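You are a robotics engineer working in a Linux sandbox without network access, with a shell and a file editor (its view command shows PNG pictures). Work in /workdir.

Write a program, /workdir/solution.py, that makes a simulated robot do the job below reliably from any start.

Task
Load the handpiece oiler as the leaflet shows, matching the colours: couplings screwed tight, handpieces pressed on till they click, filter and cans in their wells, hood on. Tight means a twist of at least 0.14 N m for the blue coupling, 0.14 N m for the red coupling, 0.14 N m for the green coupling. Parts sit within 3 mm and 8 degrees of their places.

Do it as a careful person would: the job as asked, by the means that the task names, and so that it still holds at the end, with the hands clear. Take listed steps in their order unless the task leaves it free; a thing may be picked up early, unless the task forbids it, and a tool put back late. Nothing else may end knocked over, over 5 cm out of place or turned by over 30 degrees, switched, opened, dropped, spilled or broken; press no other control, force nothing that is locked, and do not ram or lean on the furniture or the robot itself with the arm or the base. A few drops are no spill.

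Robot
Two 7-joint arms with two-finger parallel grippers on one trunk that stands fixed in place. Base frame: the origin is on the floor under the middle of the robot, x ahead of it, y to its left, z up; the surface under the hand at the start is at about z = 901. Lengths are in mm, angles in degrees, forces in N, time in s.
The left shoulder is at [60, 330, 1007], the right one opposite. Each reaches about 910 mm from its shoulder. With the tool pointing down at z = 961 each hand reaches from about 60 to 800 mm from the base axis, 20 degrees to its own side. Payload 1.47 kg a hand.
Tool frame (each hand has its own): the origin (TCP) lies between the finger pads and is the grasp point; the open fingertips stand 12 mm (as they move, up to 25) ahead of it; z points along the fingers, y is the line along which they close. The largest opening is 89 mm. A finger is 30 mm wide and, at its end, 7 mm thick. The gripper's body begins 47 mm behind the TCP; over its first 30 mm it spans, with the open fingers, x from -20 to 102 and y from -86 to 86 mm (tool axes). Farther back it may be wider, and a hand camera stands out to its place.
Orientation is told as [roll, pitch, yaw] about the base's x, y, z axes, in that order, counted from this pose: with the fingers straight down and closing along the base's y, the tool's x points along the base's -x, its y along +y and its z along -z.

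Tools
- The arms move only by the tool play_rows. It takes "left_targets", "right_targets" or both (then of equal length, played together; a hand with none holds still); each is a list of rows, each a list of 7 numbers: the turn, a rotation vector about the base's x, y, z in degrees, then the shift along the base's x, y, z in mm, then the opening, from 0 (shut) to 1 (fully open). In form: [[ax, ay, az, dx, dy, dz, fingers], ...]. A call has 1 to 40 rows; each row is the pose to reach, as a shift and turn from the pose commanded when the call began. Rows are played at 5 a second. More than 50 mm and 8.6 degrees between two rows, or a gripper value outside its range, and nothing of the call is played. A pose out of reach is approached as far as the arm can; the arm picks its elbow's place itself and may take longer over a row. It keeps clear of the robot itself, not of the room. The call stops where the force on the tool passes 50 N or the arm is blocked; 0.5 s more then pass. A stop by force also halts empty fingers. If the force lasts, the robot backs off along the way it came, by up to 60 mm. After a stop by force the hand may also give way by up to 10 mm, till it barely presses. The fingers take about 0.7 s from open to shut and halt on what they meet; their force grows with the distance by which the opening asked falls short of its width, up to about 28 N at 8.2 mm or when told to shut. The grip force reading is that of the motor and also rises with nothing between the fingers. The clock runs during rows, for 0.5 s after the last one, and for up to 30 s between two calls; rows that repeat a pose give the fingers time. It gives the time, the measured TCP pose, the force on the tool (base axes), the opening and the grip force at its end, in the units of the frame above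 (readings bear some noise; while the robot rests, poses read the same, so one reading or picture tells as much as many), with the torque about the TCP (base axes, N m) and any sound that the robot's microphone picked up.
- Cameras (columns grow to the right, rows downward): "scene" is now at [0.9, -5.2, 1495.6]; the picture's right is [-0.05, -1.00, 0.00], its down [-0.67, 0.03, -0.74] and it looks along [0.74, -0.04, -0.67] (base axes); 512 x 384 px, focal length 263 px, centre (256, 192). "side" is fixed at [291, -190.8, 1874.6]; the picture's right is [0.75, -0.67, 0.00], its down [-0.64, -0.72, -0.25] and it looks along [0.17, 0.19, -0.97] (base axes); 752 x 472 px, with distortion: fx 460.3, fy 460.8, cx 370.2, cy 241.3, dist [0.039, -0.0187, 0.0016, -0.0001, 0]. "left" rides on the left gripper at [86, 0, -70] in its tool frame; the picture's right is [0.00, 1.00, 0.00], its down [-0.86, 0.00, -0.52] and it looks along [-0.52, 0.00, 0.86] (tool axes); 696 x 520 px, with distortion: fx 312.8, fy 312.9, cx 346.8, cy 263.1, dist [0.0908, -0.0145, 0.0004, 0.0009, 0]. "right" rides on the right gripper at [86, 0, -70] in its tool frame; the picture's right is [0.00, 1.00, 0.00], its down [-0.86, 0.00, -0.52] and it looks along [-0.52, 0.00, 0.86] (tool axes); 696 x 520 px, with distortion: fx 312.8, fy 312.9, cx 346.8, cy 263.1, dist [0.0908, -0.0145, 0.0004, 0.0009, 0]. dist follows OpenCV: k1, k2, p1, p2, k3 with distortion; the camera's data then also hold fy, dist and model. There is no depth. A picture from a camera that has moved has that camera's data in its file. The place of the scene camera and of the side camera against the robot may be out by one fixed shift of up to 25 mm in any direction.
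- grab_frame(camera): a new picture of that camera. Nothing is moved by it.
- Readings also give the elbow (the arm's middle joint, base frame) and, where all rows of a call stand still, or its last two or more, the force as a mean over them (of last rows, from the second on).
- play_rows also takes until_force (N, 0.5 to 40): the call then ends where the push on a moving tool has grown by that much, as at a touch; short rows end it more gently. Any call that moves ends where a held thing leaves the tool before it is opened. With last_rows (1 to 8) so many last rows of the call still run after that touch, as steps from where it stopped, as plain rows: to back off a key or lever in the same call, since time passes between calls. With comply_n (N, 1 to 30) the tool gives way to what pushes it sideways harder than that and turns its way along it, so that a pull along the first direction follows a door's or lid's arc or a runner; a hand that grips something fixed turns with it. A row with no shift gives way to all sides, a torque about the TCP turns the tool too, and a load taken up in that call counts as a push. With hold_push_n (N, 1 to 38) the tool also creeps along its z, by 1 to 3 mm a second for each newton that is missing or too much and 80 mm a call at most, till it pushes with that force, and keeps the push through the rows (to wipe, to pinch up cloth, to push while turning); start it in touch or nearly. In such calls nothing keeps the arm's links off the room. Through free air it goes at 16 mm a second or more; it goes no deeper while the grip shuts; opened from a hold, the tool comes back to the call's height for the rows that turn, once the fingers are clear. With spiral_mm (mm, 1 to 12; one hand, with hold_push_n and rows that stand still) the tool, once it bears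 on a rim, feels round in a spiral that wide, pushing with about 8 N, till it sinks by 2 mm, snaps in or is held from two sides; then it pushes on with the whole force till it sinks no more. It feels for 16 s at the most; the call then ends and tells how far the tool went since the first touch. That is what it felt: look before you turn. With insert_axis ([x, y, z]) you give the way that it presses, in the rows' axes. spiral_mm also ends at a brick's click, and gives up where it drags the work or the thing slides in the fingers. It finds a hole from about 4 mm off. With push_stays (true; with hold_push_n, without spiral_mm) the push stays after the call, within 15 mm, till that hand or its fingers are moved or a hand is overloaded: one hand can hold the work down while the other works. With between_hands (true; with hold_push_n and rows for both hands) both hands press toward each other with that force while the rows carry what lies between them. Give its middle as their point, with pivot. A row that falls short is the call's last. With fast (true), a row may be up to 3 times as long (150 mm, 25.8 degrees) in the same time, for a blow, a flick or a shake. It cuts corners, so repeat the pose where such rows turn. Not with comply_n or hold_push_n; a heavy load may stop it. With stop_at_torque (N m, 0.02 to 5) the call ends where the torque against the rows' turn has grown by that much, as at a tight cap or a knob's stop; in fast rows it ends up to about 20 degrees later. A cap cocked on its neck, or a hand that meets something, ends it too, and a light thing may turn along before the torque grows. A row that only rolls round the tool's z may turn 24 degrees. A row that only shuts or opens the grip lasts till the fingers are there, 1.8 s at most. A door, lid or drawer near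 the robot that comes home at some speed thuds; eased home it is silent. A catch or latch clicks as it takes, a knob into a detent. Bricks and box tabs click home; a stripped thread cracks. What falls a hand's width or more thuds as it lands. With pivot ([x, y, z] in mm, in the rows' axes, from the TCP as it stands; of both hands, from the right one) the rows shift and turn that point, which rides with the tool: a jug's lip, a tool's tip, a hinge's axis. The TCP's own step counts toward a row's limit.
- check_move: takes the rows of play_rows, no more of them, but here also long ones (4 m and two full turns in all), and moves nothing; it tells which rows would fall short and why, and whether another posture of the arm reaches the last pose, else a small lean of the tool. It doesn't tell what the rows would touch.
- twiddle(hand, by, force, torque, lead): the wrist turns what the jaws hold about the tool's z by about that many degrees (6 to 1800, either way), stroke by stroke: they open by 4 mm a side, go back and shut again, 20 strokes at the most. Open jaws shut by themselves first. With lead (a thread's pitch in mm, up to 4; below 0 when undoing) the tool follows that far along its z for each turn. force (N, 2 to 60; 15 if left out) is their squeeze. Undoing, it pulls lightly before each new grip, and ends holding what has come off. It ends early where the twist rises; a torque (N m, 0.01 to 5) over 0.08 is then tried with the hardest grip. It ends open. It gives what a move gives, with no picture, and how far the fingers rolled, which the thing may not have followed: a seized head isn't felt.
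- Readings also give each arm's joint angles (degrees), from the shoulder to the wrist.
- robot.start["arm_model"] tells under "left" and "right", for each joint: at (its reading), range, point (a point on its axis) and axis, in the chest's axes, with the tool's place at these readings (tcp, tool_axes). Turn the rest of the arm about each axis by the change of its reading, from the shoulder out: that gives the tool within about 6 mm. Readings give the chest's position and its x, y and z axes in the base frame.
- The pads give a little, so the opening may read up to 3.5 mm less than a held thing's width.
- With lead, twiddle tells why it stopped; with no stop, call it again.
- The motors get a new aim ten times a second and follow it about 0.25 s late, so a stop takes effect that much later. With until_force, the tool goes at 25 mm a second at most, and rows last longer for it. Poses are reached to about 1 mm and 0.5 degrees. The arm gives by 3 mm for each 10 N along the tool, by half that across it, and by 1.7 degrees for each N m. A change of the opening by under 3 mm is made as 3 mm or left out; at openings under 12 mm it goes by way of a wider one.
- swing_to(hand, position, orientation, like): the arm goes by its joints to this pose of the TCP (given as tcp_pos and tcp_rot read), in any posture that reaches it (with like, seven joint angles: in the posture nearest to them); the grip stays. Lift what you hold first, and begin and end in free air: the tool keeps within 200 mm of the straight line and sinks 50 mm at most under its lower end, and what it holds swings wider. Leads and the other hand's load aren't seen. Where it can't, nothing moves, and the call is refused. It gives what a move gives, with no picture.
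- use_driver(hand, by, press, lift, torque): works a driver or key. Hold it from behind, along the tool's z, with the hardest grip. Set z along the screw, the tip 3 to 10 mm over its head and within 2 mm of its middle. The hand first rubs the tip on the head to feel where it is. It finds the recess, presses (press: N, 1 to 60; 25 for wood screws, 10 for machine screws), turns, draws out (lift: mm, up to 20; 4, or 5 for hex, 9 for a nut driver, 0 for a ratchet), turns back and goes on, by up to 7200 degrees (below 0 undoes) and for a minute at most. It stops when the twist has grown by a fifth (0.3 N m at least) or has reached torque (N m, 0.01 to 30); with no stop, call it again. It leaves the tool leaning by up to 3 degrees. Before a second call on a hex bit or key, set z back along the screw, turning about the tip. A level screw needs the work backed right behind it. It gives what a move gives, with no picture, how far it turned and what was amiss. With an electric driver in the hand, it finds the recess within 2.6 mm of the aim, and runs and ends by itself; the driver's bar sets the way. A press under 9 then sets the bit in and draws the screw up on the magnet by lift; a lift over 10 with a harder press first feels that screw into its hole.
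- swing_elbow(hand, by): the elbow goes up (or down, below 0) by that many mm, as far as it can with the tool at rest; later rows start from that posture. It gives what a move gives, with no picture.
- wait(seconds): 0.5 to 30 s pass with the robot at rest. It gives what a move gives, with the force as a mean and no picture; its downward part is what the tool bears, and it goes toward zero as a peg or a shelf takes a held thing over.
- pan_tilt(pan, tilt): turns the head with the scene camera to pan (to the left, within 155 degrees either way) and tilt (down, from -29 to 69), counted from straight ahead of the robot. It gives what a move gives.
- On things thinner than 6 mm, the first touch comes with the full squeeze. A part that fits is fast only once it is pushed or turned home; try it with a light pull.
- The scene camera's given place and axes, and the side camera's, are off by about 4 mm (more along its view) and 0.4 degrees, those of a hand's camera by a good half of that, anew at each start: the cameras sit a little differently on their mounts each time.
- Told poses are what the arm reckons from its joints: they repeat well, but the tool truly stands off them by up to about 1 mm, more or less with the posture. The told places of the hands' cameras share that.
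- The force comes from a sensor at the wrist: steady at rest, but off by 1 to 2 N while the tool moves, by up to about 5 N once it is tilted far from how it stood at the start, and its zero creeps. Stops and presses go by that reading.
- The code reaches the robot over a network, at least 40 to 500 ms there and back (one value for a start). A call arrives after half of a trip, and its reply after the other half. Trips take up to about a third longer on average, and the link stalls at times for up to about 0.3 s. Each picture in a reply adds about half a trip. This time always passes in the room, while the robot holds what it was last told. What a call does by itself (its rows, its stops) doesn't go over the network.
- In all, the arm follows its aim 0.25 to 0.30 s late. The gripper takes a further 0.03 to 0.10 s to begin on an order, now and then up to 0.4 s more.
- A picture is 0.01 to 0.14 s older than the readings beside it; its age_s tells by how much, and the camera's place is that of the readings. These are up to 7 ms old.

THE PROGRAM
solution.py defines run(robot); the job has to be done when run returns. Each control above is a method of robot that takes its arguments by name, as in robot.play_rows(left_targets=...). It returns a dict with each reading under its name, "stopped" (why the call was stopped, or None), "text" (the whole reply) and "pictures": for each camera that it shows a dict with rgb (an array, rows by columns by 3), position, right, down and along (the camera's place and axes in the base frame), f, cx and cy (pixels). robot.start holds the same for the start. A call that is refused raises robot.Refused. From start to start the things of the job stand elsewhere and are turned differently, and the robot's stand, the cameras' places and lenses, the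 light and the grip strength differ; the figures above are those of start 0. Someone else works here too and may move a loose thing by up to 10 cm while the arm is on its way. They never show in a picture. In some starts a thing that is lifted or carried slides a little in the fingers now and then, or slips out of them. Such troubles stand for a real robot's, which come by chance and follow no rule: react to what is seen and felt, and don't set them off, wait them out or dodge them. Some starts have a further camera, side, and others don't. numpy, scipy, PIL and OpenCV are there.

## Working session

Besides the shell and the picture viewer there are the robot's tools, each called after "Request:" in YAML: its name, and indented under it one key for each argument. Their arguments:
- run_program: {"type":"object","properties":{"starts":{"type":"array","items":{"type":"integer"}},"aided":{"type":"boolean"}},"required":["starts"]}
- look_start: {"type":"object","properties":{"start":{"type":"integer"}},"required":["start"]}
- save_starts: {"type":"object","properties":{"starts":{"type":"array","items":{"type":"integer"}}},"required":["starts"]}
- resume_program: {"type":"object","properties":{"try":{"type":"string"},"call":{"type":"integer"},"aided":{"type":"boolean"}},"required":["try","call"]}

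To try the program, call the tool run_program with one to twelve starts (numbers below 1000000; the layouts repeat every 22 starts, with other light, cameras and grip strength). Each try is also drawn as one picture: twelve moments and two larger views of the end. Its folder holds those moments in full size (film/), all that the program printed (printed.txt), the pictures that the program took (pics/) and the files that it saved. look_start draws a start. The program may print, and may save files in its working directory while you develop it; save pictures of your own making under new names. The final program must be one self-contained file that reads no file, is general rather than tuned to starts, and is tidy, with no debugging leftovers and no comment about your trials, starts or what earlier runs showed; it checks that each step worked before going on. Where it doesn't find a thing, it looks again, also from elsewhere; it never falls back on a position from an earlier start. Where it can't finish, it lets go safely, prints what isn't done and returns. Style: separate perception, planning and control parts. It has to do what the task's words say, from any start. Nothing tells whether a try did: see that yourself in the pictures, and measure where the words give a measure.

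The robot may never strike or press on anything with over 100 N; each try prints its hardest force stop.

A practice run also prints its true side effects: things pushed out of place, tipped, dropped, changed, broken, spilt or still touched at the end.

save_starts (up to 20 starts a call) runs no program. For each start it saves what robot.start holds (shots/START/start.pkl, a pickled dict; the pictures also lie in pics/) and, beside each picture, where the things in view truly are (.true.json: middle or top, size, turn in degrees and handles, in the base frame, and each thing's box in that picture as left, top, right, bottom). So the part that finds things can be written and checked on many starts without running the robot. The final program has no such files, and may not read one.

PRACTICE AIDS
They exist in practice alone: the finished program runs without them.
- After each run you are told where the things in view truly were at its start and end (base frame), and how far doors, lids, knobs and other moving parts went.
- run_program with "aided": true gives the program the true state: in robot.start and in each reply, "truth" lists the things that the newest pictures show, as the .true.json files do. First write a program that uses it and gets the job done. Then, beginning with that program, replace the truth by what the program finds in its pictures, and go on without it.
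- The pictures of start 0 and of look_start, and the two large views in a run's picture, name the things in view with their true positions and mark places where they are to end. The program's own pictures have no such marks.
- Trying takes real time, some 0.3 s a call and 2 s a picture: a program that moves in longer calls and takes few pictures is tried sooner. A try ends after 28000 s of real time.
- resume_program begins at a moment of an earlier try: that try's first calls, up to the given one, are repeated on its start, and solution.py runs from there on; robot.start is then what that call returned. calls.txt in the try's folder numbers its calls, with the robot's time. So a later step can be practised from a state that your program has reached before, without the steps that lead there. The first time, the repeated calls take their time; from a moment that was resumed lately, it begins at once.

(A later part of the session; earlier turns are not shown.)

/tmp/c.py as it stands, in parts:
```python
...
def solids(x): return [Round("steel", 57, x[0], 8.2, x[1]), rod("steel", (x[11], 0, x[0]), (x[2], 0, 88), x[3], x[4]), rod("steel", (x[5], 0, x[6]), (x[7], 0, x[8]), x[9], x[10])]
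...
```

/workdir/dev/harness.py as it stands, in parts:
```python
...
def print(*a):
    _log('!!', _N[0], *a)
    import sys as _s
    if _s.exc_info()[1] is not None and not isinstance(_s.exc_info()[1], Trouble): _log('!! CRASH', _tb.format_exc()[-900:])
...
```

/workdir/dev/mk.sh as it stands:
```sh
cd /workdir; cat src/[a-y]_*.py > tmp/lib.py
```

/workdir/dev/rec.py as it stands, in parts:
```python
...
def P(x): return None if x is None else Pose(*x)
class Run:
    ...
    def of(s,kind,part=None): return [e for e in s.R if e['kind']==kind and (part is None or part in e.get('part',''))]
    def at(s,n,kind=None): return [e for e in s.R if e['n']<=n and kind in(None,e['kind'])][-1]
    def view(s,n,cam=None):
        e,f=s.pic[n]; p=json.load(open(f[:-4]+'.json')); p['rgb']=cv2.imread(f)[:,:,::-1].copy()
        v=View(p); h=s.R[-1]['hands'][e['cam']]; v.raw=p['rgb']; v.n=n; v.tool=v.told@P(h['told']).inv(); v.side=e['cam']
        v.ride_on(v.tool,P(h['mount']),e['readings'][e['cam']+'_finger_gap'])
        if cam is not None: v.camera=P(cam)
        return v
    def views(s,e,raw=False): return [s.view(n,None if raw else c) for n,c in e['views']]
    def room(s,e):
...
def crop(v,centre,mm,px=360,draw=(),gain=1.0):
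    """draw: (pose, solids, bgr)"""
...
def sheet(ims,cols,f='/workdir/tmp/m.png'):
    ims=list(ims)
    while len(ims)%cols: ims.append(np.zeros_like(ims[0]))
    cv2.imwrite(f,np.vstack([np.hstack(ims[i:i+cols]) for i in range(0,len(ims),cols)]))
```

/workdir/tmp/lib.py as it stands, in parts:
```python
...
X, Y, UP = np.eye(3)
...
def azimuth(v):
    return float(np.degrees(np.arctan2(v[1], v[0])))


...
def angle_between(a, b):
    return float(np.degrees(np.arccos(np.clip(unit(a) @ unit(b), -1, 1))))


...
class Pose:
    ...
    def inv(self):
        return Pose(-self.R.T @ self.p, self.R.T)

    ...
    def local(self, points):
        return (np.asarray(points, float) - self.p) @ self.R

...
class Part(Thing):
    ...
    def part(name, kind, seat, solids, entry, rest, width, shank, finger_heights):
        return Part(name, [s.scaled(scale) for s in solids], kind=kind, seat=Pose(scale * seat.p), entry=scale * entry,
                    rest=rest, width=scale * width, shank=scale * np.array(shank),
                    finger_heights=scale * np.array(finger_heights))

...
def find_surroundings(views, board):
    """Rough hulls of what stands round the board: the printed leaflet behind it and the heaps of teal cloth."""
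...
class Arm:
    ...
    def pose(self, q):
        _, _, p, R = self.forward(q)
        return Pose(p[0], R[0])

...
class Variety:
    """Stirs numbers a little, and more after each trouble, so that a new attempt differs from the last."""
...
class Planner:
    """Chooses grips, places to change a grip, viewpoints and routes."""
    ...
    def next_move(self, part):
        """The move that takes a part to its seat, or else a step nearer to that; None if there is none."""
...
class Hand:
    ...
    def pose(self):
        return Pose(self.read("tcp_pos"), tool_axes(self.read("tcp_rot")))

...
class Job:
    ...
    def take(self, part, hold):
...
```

```bash
cd /workdir && cat src/s_job.py
```

```text
TIGHT_TORQUE = 0.2  # N m; 0.14 is asked for, the rest allows for the sensor's error
TOUCH_FORCE, BUMP_FORCE, PRESS_FORCE = 4.0, 8.0, 43.0
MOST_TROUBLES = 30
SURVEY_POSES = ((400, 330, 45), (400, 70, 45), (540, 70, 35), (540, 330, 35))  # ahead, outward, lean


class Job:
    """The whole job, step by step."""

    def __init__(self, robot):
        self.link = Link(robot)
        self.hands = {side: Hand(self.link, side) for side in ("left", "right")}
        self.room = self.planner = None
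        self.alarms = []  # places from which parts seemed to have gone
        self.variety = Variety()

    # ---- Getting about

    def other(self, hand):
        return next(h for h in self.hands.values() if h is not hand)

    def way_to(self, hand, joints):
        if not self.room:
            return [joints]
        things = self.room.things(hand.load) + [self.other(hand).as_thing()]
        keep_up = hand.load_in_tool.z if hand.load and hand.load.kind == "hood" else None
        return route(hand.arm, hand.joints, joints, hand.clouds(), things, keep_up)

    def go(self, hand, pose, joints=None, opening=None):
        """Takes a hand to a pose, round whatever stands in the way."""
        joints = hand.arm.solve(pose.p, pose.R)[0][0] if joints is None else joints
        opening = hand.opening if opening is None else opening
        hand.set_opening(min(opening, hand.opening))
        if norm(pose.p - hand.aim.p) > 2 or pose.angle_to(hand.aim) > 2:
            way = self.way_to(hand, joints)
            if way is None:
                raise NoWay(f"the {hand.side} hand has no free way")
            for stopover in way[:-1]:
                hand.swing(hand.arm.pose(stopover), stopover)
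            hand.swing(pose, joints)
        hand.set_opening(opening)

    def park(self, hand):
        try:
            self.go(hand, hand.home)
        except NoWay:
            hand.draw_back(hand.aim.p[2] + 60, until_force=BUMP_FORCE)
            self.go(hand, hand.home)

    def working_hand(self, side):
        """This hand, with the other one out of its way."""
        self.park(self.other(self.hands[side]))
        return self.hands[side]

    def nearest_hand(self, point):
        return self.working_hand("left" if point[1] > 0 else "right")

    @contextmanager
    def hovering(self, hold):
        """Brings a hand before a hold, and afterwards back there unless it has taken a part."""
        hand = self.working_hand(hold.side)
        self.go(hand, hold.back, hold.back_joints, hold.opening)
        try:
            yield hand
        finally:
            if not hand.load:
                hand.set_opening(hold.opening)
                hand.draw_back(hold.back.p[2])

    # ---- Looking

    def overview(self):
        """Views of the whole workplace from above."""
        views = []
        for side in self.hands:
            hand, own = self.working_hand(side), []
            for ahead, outward, lean in SURVEY_POSES:
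                place = self.variety.stir([ahead, outward * hand.outward, 1170], (120, 200, 0))
                self.go(hand, Pose(place, tool_down(0, lean)), opening=WIDEST_GAP)
                own.append(hand.look())
            if not self.room:
                hand.calibrate(own)
            views += own
        return views

    def survey(self):
        """Finds the oiler and the loose parts, wherever they are by now."""
        room, views = self.room, self.overview()
        oiler = find_oiler(room.sights(views, room.oiler) if room else [Sight(view, []) for view in views], SURFACE_Z)
        if not (oiler or room):
            raise Trouble("the oiler isn't in sight")
        if not room:
            self.room = Room(views, *oiler)
            self.planner = Planner(self.room, {side: hand.arm for side, hand in self.hands.items()}, self.variety)
        elif oiler:
            room.move_oiler(oiler[0])
        self.room.review(views)
        for point in self.room.hiding_places(views):
            if self.room.lost():
                self.room.update(self.room.lost(), self.look_at(self.nearest_hand(point), [point], (10, 50)))
        for part in self.room.parts:
            part.done = part.done and (part.lost or self.room.at_seat(part))
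        if not room:
            self.room.add_pegs()

    def look_at(self, hand, points, slopes, subject=None, count=2):
        """Close views of some points from different sides."""
        views = []
        for _ in range(count):
            things = self.room.things() + [self.other(hand).as_thing()]
            eyes = [view.camera.p for view in views]
            for pose, joints in viewpoints(hand.arm, hand.joints, hand.mount, np.array(points), slopes, eyes, things,
                                           subject, self.variety):
                with suppress(NoWay):
                    self.go(hand, pose, joints, WIDEST_GAP)
                    views.append(hand.look())
                    break
        return views

    def anchor(self, views, also=()):
        """Corrects these views' cameras by the oiler, so that what they show is measured against it."""
        if not sum(anchor(sight, self.room.oiler) for sight in self.room.sights(views, self.room.oiler, also)):
            raise Trouble("the oiler isn't where it was")

    def check_others(self, views, part):
        """Makes sure that the parts round this one have not been moved. Each raises the alarm once at one place."""
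        for other in self.room.moved(views):
            if other is not part and not any(norm(other.centre - place) < 10 for place in self.alarms):
                self.alarms.append(other.centre)
                raise Trouble(f"the {other.name} isn't where it was")

    def locate(self, part):
        """Measures a resting part's pose from close by."""
        if part.lost:
            self.room.mistaken.clear()
            raise Trouble(f"the {part.name} is nowhere in sight")
        seated = self.room.at_seat(part)
        upright_band = isinstance(part.key, Band) and part.pose.z[2] > 0.8
        slopes = (42, 65) if seated else (35, 60) if upright_band else (20, 52)
        hand = self.nearest_hand(part.centre)
        if part.kind == "handpiece":
            head = part.pose.at(part.solids[-1].middle)
            views = (self.look_at(hand, [part.centre, head], slopes, part) + self.look_at(hand, [head], (10, 35), part))
        else:
            views = self.look_at(hand, [part.centre, part.pose.at(part.marks[-1].middle)], slopes, part)
        if seated:
            self.anchor(views)
        self.room.update([part], views)
        if part.lost:
            self.room.mistaken.append((part, part.centre))
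            raise Trouble(f"the {part.name} isn't where it was")
        self.check_others(views, part)

    def locate_load(self, hand):
        """Measures how a hand holds its part, with its own camera and the other hand's."""
        part, arm = hand.load, [hand.as_thing()]
        views, own = self.look_at(self.other(hand), [part.pose.at(8 * UP)], (40, 70), part), hand.look()
        if self.room.oiler.distance(part.pose.p) < 60:
            for sight in self.room.sights(views, self.room.oiler, arm) + self.room.sights([own], self.room.oiler):
                anchor(sight, self.room.oiler)
        tool = own.camera @ hand.mount.inv()
        part.pose = part.pose.shifted(-tool.local(part.pose.at(part.height / 2 * UP))[1] * tool.y)
        pose, sureness = find_held(self.room.sights(views, part, arm) + self.room.sights([own], part), part, tool)
        if sureness < SURE:
            raise Trouble(f"the {part.name} can't be made out between the fingers")
        part.pose, hand.load_in_tool = pose, hand.pose.inv() @ pose

    def corrected(self, hand, pose):
        """A pose at the oiler as this hand has to aim for it, by where its own camera sees the oiler from here."""
        view = hand.look()
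        told = view.camera
        self.anchor([view])
        return Pose((told @ view.camera.inv()).at(pose.p), pose.R)

    # ---- Moving parts

    @staticmethod
    def approach(hand, pose, part):
        """Brings the open fingers round a part; they may touch down a little early."""
        free_force = hand.force
        hand.move(pose, 4, until_force=TOUCH_FORCE)
        hand.ease_off(free_force)
        if norm(hand.pose.p - pose.p) > 4.5:
            raise Trouble(f"the fingers met something on their way to the {part.name}")

    def take(self, part, hold):
        with self.hovering(hold) as hand:
            views = [hand.look()]
            shift = self.room.shift_of(part, views)
            if shift is None:
                raise Trouble(f"the {part.name} isn't where it was")
            self.check_others(views, part)
            part.pose = part.pose.shifted(shift)
            self.approach(hand, hold.pose.shifted(shift), part)
            hand.grip(part, hold.width)
        if not hand.move(hand.aim.shifted(hold.lifted.p - hold.pose.p), 6):
            raise Trouble(f"the {part.name} doesn't come free")
        return hand

    def line_up(self, hand, goal):
        """Brings the held part to a pose in free air, by what the cameras see."""
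        part = hand.load
        for _ in range(4):
            self.locate_load(hand)
            R = goal.R if part.kind in ("handpiece", "hood") else turn_onto(part.pose.z, goal.z) @ part.pose.R
            tilt = part.pose.angle_to(Pose(R=R))
            tool = Pose(goal.p, R) @ hand.load_in_tool.inv()
            if tilt > 5 and not self.planner.can_set_down(hand.side, part, tool, goal):
                raise Trouble(f"the {part.name} has slid too far in the fingers")
            small = norm(goal.p - part.pose.p) < 8 and tilt < 5
            if not hand.move(tool, 4, until_force=BUMP_FORCE):
                raise Trouble(f"the {part.name} met something")
            if small:
                return
        raise Trouble(f"the {part.name} doesn't keep still in the fingers")

    def set_down(self, hand, hold, goal, entry):
        """Lowers the held part to a pose, through a guide of this depth, and lets go of it."""
        part = hand.load
        self.go(hand, hold.lifted, hold.lifted_joints)
        hover = entry + 12

        def short_of_goal():
            return entry and part.pose.p[2] - goal.p[2] > min(entry / 2, 4)

        try:
            hand.move(hold.pose.shifted(hover * UP), 5, until_force=TOUCH_FORCE)
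            for _ in range(3):
                if goal.z[2] > 0.9:
                    self.line_up(hand, goal.shifted(hover * UP))
                above, free_force = hand.aim, hand.force
                hand.move(above.shifted(-(hover + 3) * UP), 1.2, until_force=TOUCH_FORCE)
                if short_of_goal():
                    hand.feel_for_hole(3, 8)
                hand.ease_off(free_force)
                if not short_of_goal():
                    break
                hand.move(above, 5)
            else:
                raise Trouble(f"the {part.name} doesn't go into its place")
            hand.let_go(hold.opening)
        finally:
            self.park(self.other(hand))
            hand.move(hand.aim.shifted((hold.lifted if hand.load else hold.back).p - hold.pose.p))

    def advance(self, part):
        """Moves a part to its seat, or does what has to come before that."""
        self.locate(part)
        if self.room.at_seat(part):
            return
        move = self.planner.next_move(part)
        if move and move.part is not part:
            self.locate(move.part)
            move = self.planner.move_away([move.part], part.centre)
        if not move:
            raise Trouble(f"there is no way to get hold of the {part.name}")
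        goal = move.leave.pose @ move.take.pose.inv() @ move.part.pose
        hand = self.take(move.part, move.take)
        self.set_down(hand, move.leave, goal, part.entry - part.rest if move.to_seat else 0)

    # ---- Fastening

    def screw_tight(self, coupling):
        hold, stroke = self.planner.screwing_hold(coupling)
        if not hold:
            raise Trouble(f"there is no room to turn the {coupling.name}")
        with self.hovering(hold) as hand:
            start = self.corrected(hand, hold.pose)
            for _ in range(2400 // stroke):
                if not hand.move(start, 5, until_force=BUMP_FORCE):
                    raise Trouble(f"the fingers met something at the {coupling.name}")
                if hand.screw(stroke, TIGHT_TORQUE):
                    return
                hand.roll(turn_of(hold.pose.R @ hand.aim.R.T) @ hand.aim.z)
        raise Trouble(f"the {coupling.name} doesn't get tight")

    def press_home(self, handpiece):
        hold = self.planner.pressing_hold(handpiece)
        if not hold:
            raise Trouble(f"there is no room to press on the {handpiece.name}")
        with self.hovering(hold) as hand:
            crown = self.corrected(hand, hold.pose)
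            if hand.move(crown.shifted(6 * unit(hold.pose.p - hold.back.p)), 2, until_force=TOUCH_FORCE):
                raise Trouble(f"the fingers missed the {handpiece.name}")
            hand.press(PRESS_FORCE)
        if not self.link.clicked:
            raise Trouble(f"the {handpiece.name} didn't click")

    def swivel(self, handpiece):
        """Turns a handpiece that is still loose on its coupling until its head points the right way."""
        for _ in range(7):
            self.locate(handpiece)
            twist = self.room.twist_of(handpiece)
            if not self.room.at_seat(handpiece):
                break
            if abs(twist) < 4:
                return
            move = self.planner.swivelling_move(handpiece, -np.clip(twist, -45, 45))
            if not move:
                break
            with self.hovering(move.take) as hand:
                self.approach(hand, self.corrected(hand, move.take.pose), handpiece)
                hand.set_opening(0)
                hand.move(move.leave.pose.shifted(hand.aim.p - move.take.pose.p))
                handpiece.pose = move.leave.pose @ move.take.pose.inv() @ handpiece.pose
        raise Trouble(f"the {handpiece.name} can't be turned the right way")

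    # ---- The whole job

    def load(self, part):
        """Brings a part to its seat, fastens it there and checks it."""
        for _ in range(6):
            if not self.room.at_seat(part):
                self.advance(part)
        if not self.room.at_seat(part):
            raise Trouble(f"the {part.name} doesn't get to its place")
        if part.kind == "coupling":
            self.screw_tight(part)
        if part.kind == "handpiece" and not self.link.clicked:
            self.swivel(part)
            self.press_home(part)
        self.locate(part)
        if not self.room.is_home(part):
            raise Trouble(f"the {part.name} doesn't sit right")
        part.done = True

    def free_hands(self):
        """Sets down what the hands hold."""
        for hand in self.hands.values():
            part = hand.load
            if part:
                hold = self.planner.put_aside(hand.side, part, hand.pose)
                if hold:
                    with suppress(NoWay):
                        self.go(hand, hold.lifted, hold.lifted_joints)
                hand.move(hand.aim.shifted((self.room.table.pose.p[2] - hand.aim.p[2]) * UP), 2, until_force=TOUCH_FORCE)
                hand.let_go(min(hand.gap + 20, WIDEST_GAP))
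                hand.draw_back(hand.aim.p[2] + 60)

    def rest(self):
        self.free_hands()
        for side in ("left", "right", "left"):
            with suppress(NoWay):
                self.park(self.hands[side])

    def left_to_do(self):
        return [part for part in (self.room.parts if self.room else make_parts(1)) if part.lost or not part.done]

    def do(self):
        """Loads part after part. After a trouble it frees the hands, looks how things stand and goes on from there."""
        for _ in range(MOST_TROUBLES):
            try:
                self.rest()
                self.survey()
                for part in self.left_to_do():
                    self.load(part)
                    self.variety.amount = 0.0
                return
            except (Trouble, ValueError, cv2.error) as trouble:
                print(f"Trouble: {trouble}.")
                self.variety.amount = min(self.variety.amount + 0.1, 0.4)


def run(robot):
    job = Job(robot)
    try:
        job.do()
    finally:
        with suppress(Trouble):
            job.rest()
        undone = ", ".join(part.name for part in job.left_to_do())
        print(f"Not loaded: {undone}." if undone else "The oiler is loaded.")
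```

```bash
cd /workdir && ls . dev && cat dev/harness.py dev/limit.py dev/rec.py dev/ed.py dev/f.sh dev/tr.sh dev/t_held.py dev/t_route.py
```

```text
.:
dev
pics
runs
shots
solution.py
src
start0
tmp

dev:
ba.py
base0.py
base1.py
build.sh
data.py
ed.py
f.sh
fails.py
harness.py
hp.py
lg.sh
limit.py
mk.sh
mont.py
moved.py
only_a.py
only_look.py
rec.py
rect.py
t_find.py
t_held.py
t_perc.py
t_plan.py
t_route.py
t_seat.py
t_yaw.py
tr.sh
truth.py
v_held.py


# ---------------------------------------------------------------- dev harness (not in the final program)
import pickle as _pk, time as _time, traceback as _tb, functools as _ft
np.set_printoptions(precision=1, suppress=True, linewidth=200)
_print = print
_T = {}; _J = []; _N = [0]; _REC = []
def _log(*a):
    with open('log.txt', 'a') as f: _print(*a, file=f)
def print(*a):
    _log('!!', _N[0], *a)
    import sys as _s
    if _s.exc_info()[1] is not None and not isinstance(_s.exc_info()[1], Trouble): _log('!! CRASH', _tb.format_exc()[-900:])
def _upd(r):
    for t in r.get('truth') or []:
        if 'size' in t: _T[t['name'].replace('-ringed', '')] = dict(t, n=_N[0])
def _pp(p): return None if p is None else (p.p.copy(), p.R.copy())
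def _state():
    j = _J[0]; r = j.room
    d = dict(n=_N[0], truth=dict(_T), readings={k: v for k, v in j.hands['left'].link.readings.items() if k not in ('pictures', 'text', 'truth')},
             hands={s: dict(mount=_pp(h.mount), told=_pp(h.told_mount), load=h.load and h.load.name, lit=_pp(h.load_in_tool), aim=_pp(h.aim), opening=h.opening) for s, h in j.hands.items()})
    if r:
        d.update(oiler=_pp(r.oiler.pose), scale=r.scale, parts={p.name: (_pp(p.pose), p.done, p.lost) for p in r.parts},
                 fixed=[(t.name, _pp(t.pose), t.margin, [(type(s).__name__, s.colour, s.low, s.high) + ((s.radius,) if isinstance(s, Round) else ()) for s in t.solids]) for t in r.fixed if t.name != 'oiler'])
    return d
def _rec(kind, **k):
    with open('rec.pkl', 'ab') as f: _pk.dump(dict(_state(), kind=kind, **k), f)
_call0, _pic0 = Link.call, Link.picture
def _call(self, control, **a):
    h = a.get('hand') or ('left' if 'left_targets' in a else 'right')
    _N[0] += 1
    try: r = _call0(self, control, **a)
    except Trouble as e: _log(_N[0], 'REFUSED', e, np.array(a.get('position', 0)), np.array(a.get('like', 0))); _N[0] -= 0; raise
    _upd(r)
    if control != 'wait' or r.get('heard'):
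        o = {k: v for k, v in a.items() if k not in ('hand', 'position', 'orientation', 'like') and not k.endswith('targets')}
        x = {k: v for k, v in r.items() if not k.startswith(('left', 'right', 'chest', 'head', 'time', 'text', 'stopped', 'truth', 'pictures'))}
        rows = a.get(h + '_targets')
        _log(_N[0], '%.0f' % r['time'], h[0], control[:5], np.array(rows[-1][3:6]) if rows else '', o or '', 'at', r[h + '_tcp_pos'], r[h + '_tcp_rot'],
             *(('F', r[h + '_force'], r[h + '_wrist_torque']) if control != 'swing_to' else ('q', np.round(r[h + '_joint angles']).astype(int))), 'gap', r[h + '_finger_gap'], (r['stopped'] or '')[:110], x or '')
    return r
def _pic(self, camera):
    _N[0] += 1
    r = self.robot.grab_frame(camera=camera); _upd(r); _log(_N[0], 'PIC', camera)
    p = dict(r['pictures'][camera]); p['n'] = _N[0]
    _rec('pic', cam=camera)
    return p
Link.call, Link.picture = _call, _pic
_vi = View.__init__
def _vinit(self, p): _vi(self, p); self.n = p.get('n')
View.__init__ = _vinit
_ji = Job.__init__
def _jinit(self, robot): _J[:] = [self]; _ji(self, robot); _upd(robot.start); _rec('init', model=robot.start['arm_model'])
Job.__init__ = _jinit
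def _cmp(part, pose):
    if pose is None: return 'None'
    r = _J[0].room; t = _T.get(part.name)
    c = np.vstack([pose.at(s.corners(24)) for s in part.solids]); l = np.vstack([s.corners(24) for s in part.solids])
    mid = pose.at((l.min(0) + l.max(0)) / 2)
    s = 'foot %s tilt %.1f az %.0f yaw %.1f' % (pose.p, angle_between(pose.z, UP), azimuth(pose.z), azimuth(pose.x))
    if norm(level(pose.p - r.seat_of(part).p)) < 20: s += ' seatoff %s' % r.seat_of(part).local(pose.p)
    if t: s += ' | TRUE(%d) err %s tilt %s yaw %.0f' % (t['n'], mid - t['centre'], t['tilt'], wrap(t['yaw'] + 90))
    return s
def _wrapf(owner, name, say):
    f = owner[name] if isinstance(owner, dict) else getattr(owner, name)
    def g(*a, **k):
        t0 = _time.process_time(); pre = say(None, *a, **k) if getattr(say, 'pre', 0) else None
        r = f(*a, **k); m = say([r], *a, **k)
        if m: _log('   ', name, m, '(%.1fs)' % (_time.process_time() - t0))
        return r
    if isinstance(owner, dict): owner[name] = g
    else: setattr(owner, name, g)
def _pre(f): f.pre = 1; return f
def _hs(h): return 'None' if not h else '%s lean %d cam %d open %d' % (h.side[0], angle_between(h.pose.z, -UP), azimuth(h.pose.x), h.opening)
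_G = globals()
_wrapf(Room, 'find', _pre(lambda r, self, part, views, *a: _rec('find', part=part.name, views=[(v.n, _pp(v.camera)) for v in views]) if r is None else '%s %s' % (part.name, _cmp(part, r[0]))))
_wrapf(_G, 'find_held', _pre(lambda r, sights, part, tool, *a: _rec('held', part=part.name, views=[(s.view.n, _pp(s.view.camera)) for s in sights], tool=_pp(tool)) if r is None else
       '%s sure %.2f slid %s %.1f %s' % (part.name, r[0][1], tool.R.T @ (r[0][0].p - part.pose.p), angle_between(r[0][0].z, part.pose.z), _cmp(part, r[0][0]))))
def _anch(r, sight, oiler):
    view = sight.view
    if r is None: view.before = view.camera; return
    return 'pic %s %s shift %s' % (view.n, r[0], (view.camera @ view.before.inv()).at(oiler.pose.at([0, 0, 50])) - oiler.pose.at([0, 0, 50]))
_wrapf(_G, 'anchor', _pre(_anch))
_wrapf(_G, 'find_oiler', lambda r, *a: str(r[0] and (r[0][0].p, round(azimuth(r[0][0].x), 1), round(r[0][1], 3))))
_wrapf(_G, 'find_mount', lambda r, *a: '%s %.2f' % (r[0][0].p, r[0][1]))
_wrapf(_G, 'find_seated', lambda r, *a: 'sure %.2f' % r[0][1])
_wrapf(_G, 'find_part', lambda r, *a: 'sure %.2f' % r[0][1] if r[0][1] < .6 else '')
_wrapf(_G, 'find_surroundings', lambda r, *a: str([(t.name, t.pose.p.round(), np.round(t.solids[0].low), np.round(t.solids[0].high)) for t in r[0]]).replace('array', ''))
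_wrapf(_G, 'route', lambda r, arm, a, b, *x: '' if r[0] else (_rec('route', a=a, b=b, y=arm.shoulder[1]), 'NONE %s %s' % (a, b))[1])
_wrapf(_G, 'viewpoints', lambda r, *a: '' if r[0] else 'NONE')
_wrapf(Room, 'moved', lambda r, *a: r[0] and str([p.name for p in r[0]]))
_wrapf(Room, 'shift_of', _pre(lambda r, self, part, views: _rec('shift', part=part.name, views=[(v.n, _pp(v.camera)) for v in views]) if r is None else '%s %s' % (r[0], _cmp(part, part.pose.shifted(0 if r[0] is None else r[0])))))
_wrapf(Planner, 'next_move', _pre(lambda r, self, part, *a: _rec('plan', part=part.name) if r is None else 'NONE' if not r[0] else '%s: %s -> %s seat %s merit %.1f' % (r[0].part.name, _hs(r[0].take), _hs(r[0].leave), r[0].to_seat, r[0].merit)))
_wrapf(Job, 'load', _pre(lambda r, self, part: (_rec('load', part=part.name), _log('======', _N[0], part.name))[0] if r is None else 'DONE ' + part.name))
_run = run
def run(robot):
    t0 = _time.time()
    try: _run(robot)
    except BaseException: _log('!! CRASH', _tb.format_exc()[-900:])
    j = _J[0]
    print('calls', _N[0], 'sim %.0f s' % j.hands['left'].link.readings['time'], 'real %.0f s' % (_time.time() - t0), 'cpu %.0f' % _time.process_time(), 'done', j.room and sum(p.done for p in j.room.parts))
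MOST_TROUBLES = 6
import sys,pickle,glob,json,os
sys.path[:0]=['/workdir/tmp']
import lib
from lib import *
np.set_printoptions(precision=1,suppress=True,linewidth=190)
def P(x): return None if x is None else Pose(*x)
class Run:
    def __init__(s,name):
        s.dir=name if name.startswith('/') else sorted(glob.glob(f'/workdir/runs/{name}'))[-1]; s.R=[]
        with open(s.dir+'/rec.pkl','rb') as f:
            while True:
                try: s.R.append(pickle.load(f))
                except EOFError: break
        s.start=int(s.dir.split('start')[1])
        d=pickle.load(open('/workdir/shots/0/start.pkl','rb')); r=s.R[0]['readings']
        model=s.R[0].get('model') or d['arm_model']
        s.arms={h:Arm(model[h],Pose(r['chest position'],np.array(r['chest axes']).T)) for h in('left','right')}
        s.files=sorted(f for f in glob.glob(s.dir+'/pics/*.png') if not os.path.basename(f).startswith('000'))
        s.files.sort(key=lambda f:int(os.path.basename(f).split('_')[0]))
        pics=s.of('pic'); s.pic={e['n']:(e,f) for e,f in zip(pics,s.files[-len(pics):])} if len(s.files)>=len(pics) else {e['n']:(e,f) for e,f in zip(pics,s.files)}
    def of(s,kind,part=None): return [e for e in s.R if e['kind']==kind and (part is None or part in e.get('part',''))]
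    def at(s,n,kind=None): return [e for e in s.R if e['n']<=n and kind in(None,e['kind'])][-1]
    def view(s,n,cam=None):
        e,f=s.pic[n]; p=json.load(open(f[:-4]+'.json')); p['rgb']=cv2.imread(f)[:,:,::-1].copy()
        v=View(p); h=s.R[-1]['hands'][e['cam']]; v.raw=p['rgb']; v.n=n; v.tool=v.told@P(h['told']).inv(); v.side=e['cam']
        v.ride_on(v.tool,P(h['mount']),e['readings'][e['cam']+'_finger_gap'])
        if cam is not None: v.camera=P(cam)
        return v
    def views(s,e,raw=False): return [s.view(n,None if raw else c) for n,c in e['views']]
    def room(s,e):
        r=Room.__new__(Room); r.scale=e['scale']
        r.oiler=Thing('oiler',[x.scaled(r.scale) for x in OILER_MARKS+OILER_BODY],P(e['oiler']),margin=0)
        F=[Thing(n,[getattr(lib,x[0])(*x[1:]) for x in S],P(p),m) for n,p,m,S in e['fixed']]
        r.table,r.board=F[:2]; r.fixed=F[:2]+[r.oiler]+F[2:]; r.parts=make_parts(r.scale)
        r.mistaken=[]
        for p in r.parts: x=e['parts'][p.name]; p.pose,p.done=P(x[0]),x[1]; p.lost=x[2] if len(x)>2 else p.pose is None
        r.P={p.name:p for p in r.parts}
        return r
    def tool(s,e,h): return Pose(e['readings'][h+'_tcp_pos'],tool_axes(e['readings'][h+'_tcp_rot']))
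    def q(s,e,h): return np.array(e['readings'][h+'_joint angles'])
    def armthing(s,e,h): return arm_as_thing(s.arms[h],s.q(e,h),s.tool(e,h),e['readings'][h+'_finger_gap'])
def crop(v,centre,mm,px=360,draw=(),gain=1.0):
    """draw: (pose, solids, bgr)"""
    c=v.project(centre); r=mm*v.focal[0]/v.camera.local(centre)[2]; k=px/(2*r)
    up=unit(v.project(centre+UP*5)-c) if angle_between(v.camera.p-centre,UP)>20 else np.array([0,-1.])
    A=k*np.array([[-up[1],up[0]],[-up[0],-up[1]]]); M=np.column_stack([A,px/2-A@c])
    im=cv2.warpAffine(np.clip(v.raw[:,:,::-1]*gain,0,255).astype(np.uint8),M,(px,px),flags=cv2.INTER_CUBIC)
    for pose,solids,col in draw:
        for so in solids:
            pts=outline(v,pose,so,2.5)[0] if not isinstance(so,np.ndarray) else so
            for q in v.project(pose.at(pts))@A.T+M[:,2]: cv2.circle(im,tuple(np.round(q*8).astype(int)),6,col,-1,cv2.LINE_AA,3)
    cv2.putText(im,str(v.n),(3,14),0,.5,(0,0,255),1); return im
def sheet(ims,cols,f='/workdir/tmp/m.png'):
    ims=list(ims)
    while len(ims)%cols: ims.append(np.zeros_like(ims[0]))
    cv2.imwrite(f,np.vstack([np.hstack(ims[i:i+cols]) for i in range(0,len(ims),cols)]))
def sub(f,old,new,count=1):
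    p='/workdir/src/'+f if '/' not in f else f; s=open(p).read()
    assert old in s,(f,old[:70]); open(p,'w').write(s.replace(old,new) if count==0 else s.replace(old,new,count))
def between(f,a,b,new):
    p='/workdir/src/'+f if '/' not in f else f; s=open(p).read()
    i=s.index(a); j=s.index(b,i+1) if b else len(s); open(p,'w').write(s[:i]+new+s[j:])
#!/bin/sh
awk -v a=$2 -v b=$3 '{ if ($1+0>0) n=$1+0; if (n>=a && n<=b) print }' /workdir/runs/$1/log.txt | grep -v "PIC\|anchor\|play_ \[0. 0. 0.\]  at.*gap 8[89]" | { if [ -z "$4" ]; then grep -v " swing .*gap [0-9.]*  $"; else cat; fi; } | sed -E 's/stopped in row.*/STOP/; s/\{.until_force.: ([0-9]+).0\}/uf\1/; s/\{.hold_push.*-1\]\}/SPIRAL/; s/, / /g; s/  +/ /g; s/\[ /[/g; s/ \([0-9.]+s\)$//; s/(at \[[^]]*\]) \[[^]]*\]/\1/; s/(F \[[^]]*\]) \[[^]]*\]/\1/; s/the (left|right) tool went since the first touch//' | cut -c1-200
#!/bin/sh
for d in /workdir/runs/$1; do echo "== $(basename $d): $(grep -E '^!!' $d/log.txt | grep -v CRASH | sed 's/^!! //; s/Trouble: the //' | cut -c1-100 | tr '\n' '|')"; grep -A30 CRASH $d/log.txt | grep -E "Error" | grep -v "too much"; done
import os; os.environ['OMP_NUM_THREADS']='1'
import sys,time; sys.path[:0]=['/workdir/dev']
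from rec import *
from multiprocessing import Pool
def mid(p,pose):
    l=np.vstack([s.corners(24) for s in p.solids]); return pose.at((l.min(0)+l.max(0))/2)
def setup(r,e):
    room=r.room(e); p=room.P[e['part']]; v=r.views(e); side=v[-1].side
    return room,p,room.sights(v[:-1],p,[r.armthing(e,side)])+room.sights(v[-1:],p),P(e['tool'])
def one(d):
    r=Run(d); out=[]; st=[]
    for e in r.of('held'):
        room,p,S,tool=setup(r,e); t=e['truth'][p.name]
        o=e['truth']['handpiece oiler']; off=room.oiler.pose.p-[*o['centre'][:2],o['foot_top_z'][0]]
        c=t['centre']+off
        pose,s=find_held(S,p,tool)
        a,b=mid(p,p.pose)-c,mid(p,pose)-c; ta,tb=(angle_between(x.z,UP)-t['tilt'] for x in(p.pose,pose))
        st.append((p.kind,norm(a[:2]),norm(b[:2]),a[2],b[2],ta,tb,s))
        if max(norm(a),norm(b))>3.2 or max(abs(ta),abs(tb))>2.2 or s<.5: out.append('%d %s v%d prior %s %.0f fit %s %.0f s%.2f'%(e['n'],p.name,len(S),a,ta,b,tb,s))
    return os.path.basename(d),out,st
if __name__=='__main__':
    A=[]
    with Pool(2) as pool:
        for n,out,st in pool.imap(one,[d for a in sys.argv[1:] for d in sorted(glob.glob('/workdir/runs/'+a))]):
            A+=st
            if out: print(n,'; '.join(out))
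    for k in('coupling','handpiece','filter','can','hood'):
        a=np.array([s[1:] for s in A if s[0]==k])
        if len(a): print(k,len(a),'rms xy0 xy z0 z t0 t',np.sqrt((a[:,:6]**2).mean(0)).round(2).tolist(),'sure',np.percentile(a[:,6],[0,50]).round(2).tolist())
import sys; sys.path[:0]=['/workdir/dev']
from rec import *
for d in sorted(glob.glob('/workdir/runs/'+sys.argv[1])):
  r=Run(d)
  for e in r.of('route'):
    room=r.room(e); side='left' if e['y']>0 else 'right'; oth='right' if side=='left' else 'left'; h=e['hands'][side]; arm=r.arms[side]
    load=room.P.get(h['load']); clouds=hand_clouds(round(e['readings'][side+'_finger_gap']))+(part_clouds(load,P(h['lit'])) if load else [])
    things=room.things(load)+[r.armthing(e,oth)]
    print(d[-12:],e['n'],side,h['load'],e['a'],e['b'],'ok' if route(arm,e['a'],e['b'],clouds,things) else 'NONE')
    for q in (e['a'],e['b']):
        _,_,pl,ax=arm.forward(q)
        print('   ',pl,[(t.name,round(slack(clouds,pl,ax,[t],45)[0],1),round(arm_slack(arm,q[None],[t])[0])) for t in things if slack(clouds,pl,ax,[t],45)[0]<16 or arm_slack(arm,q[None],[t])[0]<5])
```

```bash
cd /workdir && sh dev/mk.sh && ls runs | tail -14 && ls runs/016_start11 runs/016_start11/pics | head -50 && cat dev/t_plan.py && cat > tmp/a.py <<'E'
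import sys; sys.path[:0]=['/workdir/dev']
from rec import *
ims=[]
for nm in ('016_start3','016_start11'):
    r=Run(nm); e=r.of('plan')[0]; room=r.room(e); p=room.P[e['part']]
    f=r.at(e['n'],'find')
    print(nm,p.pose.p,p.pose.z,[ (t.name,t.pose.p) for t in room.fixed])
    for v in r.views(f): ims.append(crop(v,p.centre,150,480))
    pics=sorted(r.pic)
    ims.append(crop(r.view(pics[7]),p.centre,200,480))
sheet(ims,3)
E
python3 tmp/a.py
```

```text
015_start6
015_start9
016_start10
016_start11
016_start14
016_start15
016_start17
016_start19
016_start2
016_start21
016_start22
016_start27
016_start3
016_start30
runs/016_start11:
calls.txt
film
film.png
log.txt
pics
printed.txt
rec.pkl
solution.py

runs/016_start11/pics:
000_left.json
000_left.png
000_right.json
000_right.png
000_scene.json
000_scene.png
000_side.json
000_side.png
006_left.json
006_left.png
010_left.json
010_left.png
013_left.json
013_left.png
017_left.json
017_left.png
022_right.json
022_right.png
025_right.json
025_right.png
029_right.json
029_right.png
032_right.json
032_right.png
037_right.json
037_right.png
042_right.json
042_right.png
049_left.json
049_left.png
052_left.json
052_left.png
056_left.json
056_left.png
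059_left.json
059_left.png
064_right.json
064_right.png
068_right.json
import sys,time; sys.path[:0]=['dev','tmp']
from data import *
import lib
from lib import *
np.set_printoptions(precision=0,suppress=True,linewidth=170)
def lean(h): return '%s%d/%d'%(h.side[0],angle_between(h.pose.z,-UP),azimuth(h.pose.x))+(str(h.lifted_joints) if h.pose.z[2]>-.6 and len(sys.argv)==2 else '')
for s in [int(a) for a in sys.argv[1:]] or STARTS:
    L=calibrated(s,lib); T=L[-1]['truth']; t0=time.time(); d=pickle.load(open(f"shots/{s}/start.pkl",'rb'))
    chest=Pose(d['chest position'],np.array(d['chest axes']).T); arms={h:Arm(d['arm_model'][h],chest) for h in('left','right')}
    V=[e['view'] for e in L if e['tag']=='survey']
    room=Room(V,*find_oiler(V,901))
    for part in room.parts:
        t=T[part.name.replace(' handpiece','-ringed handpiece')]
        if t['tilt']<3:
            R=turn(UP*(t['yaw']+90)); part.pose=Pose(np.r_[t['centre'][:2],min((room.table.pose.p[2]+k for k in (0,7.7,11.7)),key=lambda z:abs(z-t['foot_top_z'][0]))]-R[:,0]*3.5*(part.kind=='handpiece'),R)
    for part in room.parts:
        if part.pose is None: part.pose=room.find(part,V)
    t1=time.time(); P=Planner(room,arms); out=[]
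    for part in room.parts:
        o=part.name[:1]+part.kind[:2]+':'
        p0=part.pose and (room.oiler.pose.local(part.centre),round(azimuth(part.pose.z)))
        for k in range(5):
            if part.pose is None: o+='UNSEEN'; break
            m=P.next_move(part)
            if not m: o+='FAIL'; break
            m.part.pose=m.leave.pose@m.take.pose.inv()@m.part.pose
            it=m.leave.pose.inv()@m.part.pose
            r=route(arms[m.take.side],m.take.lifted_joints,m.leave.lifted_joints,hand_clouds(part.width)+part_clouds(m.part,it),room.things(m.part),it.z if part.kind=='hood' else None)
            o+='%s[%s>%s %.1f r%s]'%(m.part.name if m.part is not part else '',lean(m.take),lean(m.leave)[1:],m.merit,len(r) if r else 'NONE')
            if not r:
                a=arms[m.take.side]; q=np.linspace(m.take.lifted_joints,m.leave.lifted_joints,12); _,_,p,R=a.forward(q); print(q[[0,-1]],p[:,2],slack(hand_clouds(part.width)+part_clouds(m.part,it),p,R,room.things(m.part),35),arm_slack(a,q,room.things(m.part)))
            if m.to_seat: break
        part.pose=room.seat_of(part)
        if part.kind=='coupling': h,st=P.screwing_hold(part); o+=' s'+(lean(h)+'*%d'%st if h else 'NONE')
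        if part.kind=='handpiece': h=P.pressing_hold(part); o+=' p'+(lean(h) if h else 'NONE')
        if o.count('[')!=1 or 'NONE' in o or 'FAIL' in o: out.append(o+str(p0))
    print(s,room.oiler.pose.p,'%.0f %.0f'%(t1-t0,time.time()-t1),*out,flush=True)
016_start3 [ 736.9 -215.3  920.6] [ 0.6 -0.8  0. ] [('table', array([  0. ,   0. , 906.9])), ('board', array([591.3,  35.1, 914.6])), ('oiler', array([591.3,  35.1, 914.6])), ('trunk', array([0., 0., 0.])), ('cloth', array([591.3,  35.1, 914.6])), ('cloth', array([591.3,  35.1, 914.6])), ('leaflet', array([743.9,  38. , 906.9])), ('peg', array([ 626.5, -109.9,  918.9])), ('peg', array([ 626.8, -172.7,  918.9])), ('peg', array([ 627.8, -236. ,  918.9]))]
016_start11 [ 842.4 -305.5  905.8] [-0. -1.  0.] [('table', array([  0. ,   0. , 892.3])), ('board', array([628. , -77.6, 900. ])), ('oiler', array([628. , -77.6, 900. ])), ('trunk', array([0., 0., 0.])), ('cloth', array([628. , -77.6, 900. ])), ('cloth', array([628. , -77.6, 900. ])), ('leaflet', array([765.3, -58.2, 892.3])), ('peg', array([ 680.3, -212.9,  904.2])), ('peg', array([ 688.8, -273.4,  904.2])), ('peg', array([ 697.5, -334.1,  904.2]))]
```

View /workdir/tmp/m.png

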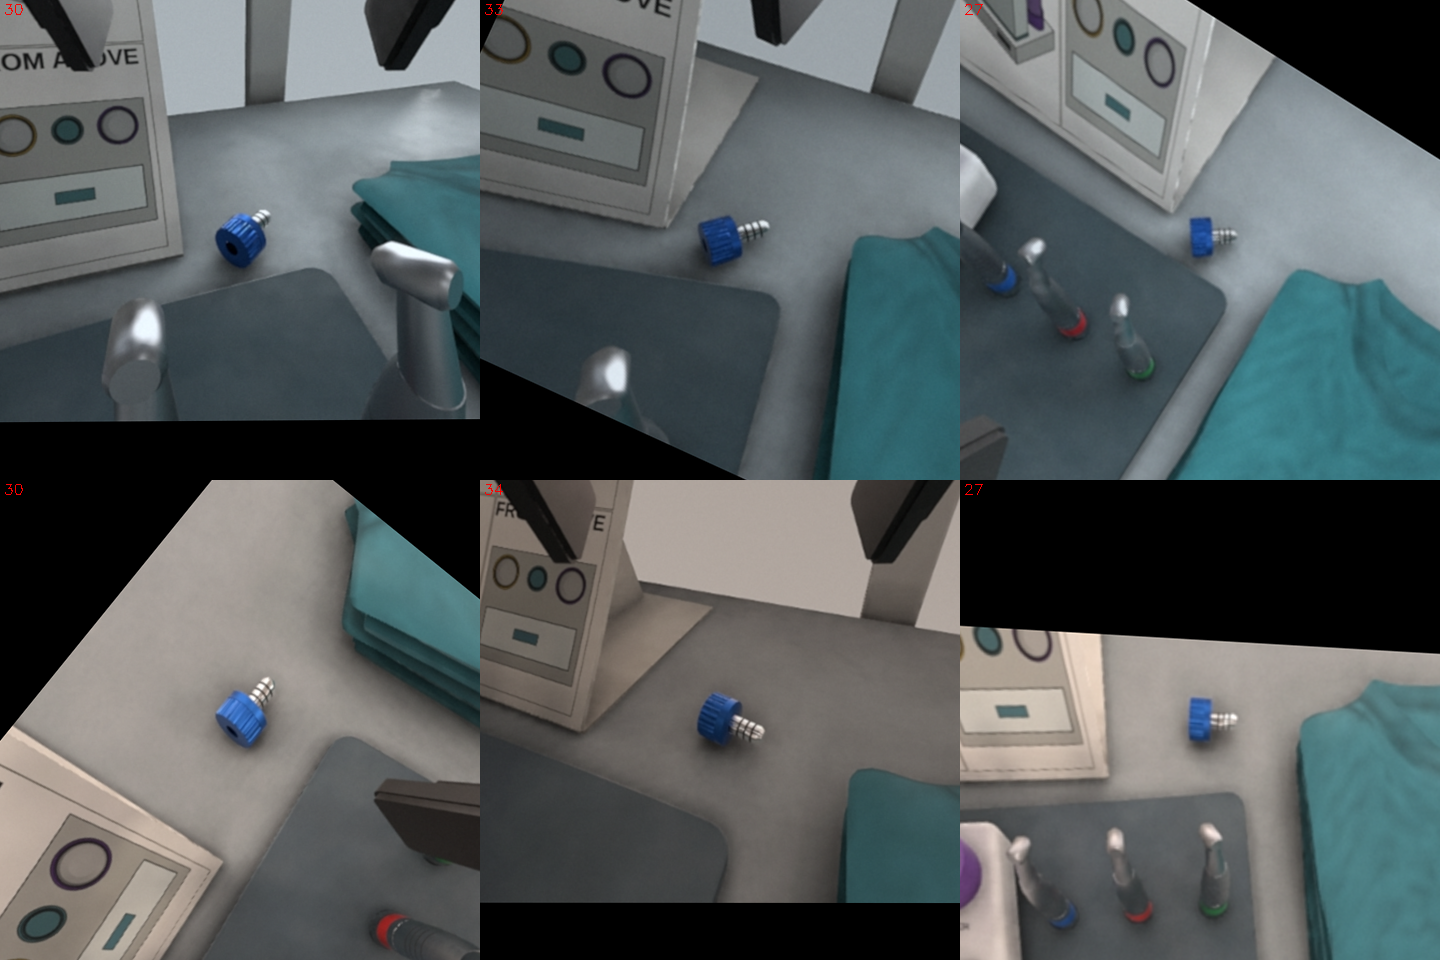

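```bash
cd /workdir && cat > dev/t_next.py <<'E'
import sys,time; sys.path[:0]=['/workdir/dev']
from rec import *
def hs(h): return '%s lean %d cam %d open %d w %d'%(h.side[0],angle_between(h.pose.z,-UP),azimuth(h.pose.x),h.opening,h.width)
def setup(nm,k=0,fresh=True):
    r=Run(nm); e=r.of('plan')[k]; room=r.room(e)
    if fresh:
        V=[r.view(n) for n in sorted(r.pic)[:8]]
        room.fixed=[t for t in room.fixed if t.name not in('leaflet','cloth')]+find_surroundings(V,room.board)
    return r,e,room,room.P[e['part']],Planner(room,r.arms,Variety())
if __name__=='__main__':
  for nm in sys.argv[1:]:
    r,e,room,p,Pl=setup(nm)
    L=[t for t in room.fixed if t.name=='leaflet'][0]
    print(nm,p.name,L.pose.local(p.centre),L.solids[0].low)
    for k in range(7):
        t0=time.time(); m=Pl.next_move(p)
        if not m: print('  NONE'); break
        m.part.pose=m.leave.pose@m.take.pose.inv()@m.part.pose
        print('  ',m.part.name,hs(m.take),'->',hs(m.leave),m.to_seat,m.part.pose.p,'%.1fs'%(time.time()-t0))
        if m.to_seat: break
E
python3 dev/t_next.py 016_start3 016_start11; sh dev/tr.sh '016_start[13]*'
```

```text
016_start3 blue coupling [  -1.7 -260.4   13.9] (0, np.float64(-240.0), 0)
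   green handpiece r lean 9 cam 41 open 31 w 21 -> r lean 9 cam 41 open 31 w 21 False [310.    0.  906.9] 2.0s
   blue coupling r lean 50 cam 33 open 47 w 37 -> r lean 50 cam -65 open 47 w 37 False [ 407.  -172.3  920.6] 1.9s
   blue coupling r lean 29 cam 24 open 43 w 27 -> r lean 59 cam -163 open 43 w 27 True [549.5  96.3 966.4] 1.4s
016_start11 blue coupling [  40.3 -262.8   29.1] (0, np.float64(-196.0), 0)
  NONE
== 016_start10: 865 The oiler is loaded.|865 calls 865 sim 1751 s real 2292 s cpu 192 done 10|
== 016_start11: 34 Trouble: there is no way to get hold of the blue coupling.|68 Trouble: there is no way to get hold of the blue coupling.|102 Trouble: there is no way to get hold of the blue coupling.|136 Trouble: there is no way to get hold of the blue coupling.|170 Trouble: there is no way to get hold of the blue coupling.|205 Trouble: there is no way to get hold of the blue coupling.|206 Not loaded: blue coupling, red coupling, green coupling, blue handpiece, red handpiece, green ha|206 calls 206 sim 396 s real 532 s cpu 132 done 0|
== 016_start14: 80 right hand has no free way.|122 right hand has no free way.|213 blue coupling isn't where it was.|322 blue coupling isn't where it was.|359 left arm fell short of its goal (None).|398 blue coupling isn't where it was.|400 Not loaded: blue coupling, red coupling, green coupling, blue handpiece, red handpiece, green ha|400 calls 400 sim 798 s real 1006 s cpu 169 done 0|
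== 016_start15: 137 fingers shut to 18 mm, not to the 34 mm of the red coupling.|715 green handpiece can't be turned the right way.|993 The oiler is loaded.|993 calls 993 sim 2090 s real 2672 s cpu 232 done 10|
== 016_start17: 702 mist filter isn't where it was.|776 The oiler is loaded.|776 calls 776 sim 1490 s real 1997 s cpu 150 done 10|
== 016_start19: 173 red coupling isn't where it was.|812 splash hood doesn't go into its place.|886 The oiler is loaded.|886 calls 886 sim 1783 s real 2450 s cpu 192 done 10|
== 016_start3: 33 Trouble: there is no way to get hold of the blue coupling.|65 Trouble: there is no way to get hold of the blue coupling.|97 Trouble: there is no way to get hold of the blue coupling.|130 Trouble: there is no way to get hold of the blue coupling.|165 Trouble: there is no way to get hold of the blue coupling.|199 Trouble: there is no way to get hold of the blue coupling.|200 Not loaded: blue coupling, red coupling, green coupling, blue handpiece, red handpiece, green ha|200 calls 200 sim 387 s real 478 s cpu 89 done 0|
== 016_start30: 749 The oiler is loaded.|749 calls 749 sim 1437 s real 1977 s cpu 148 done 10|
```

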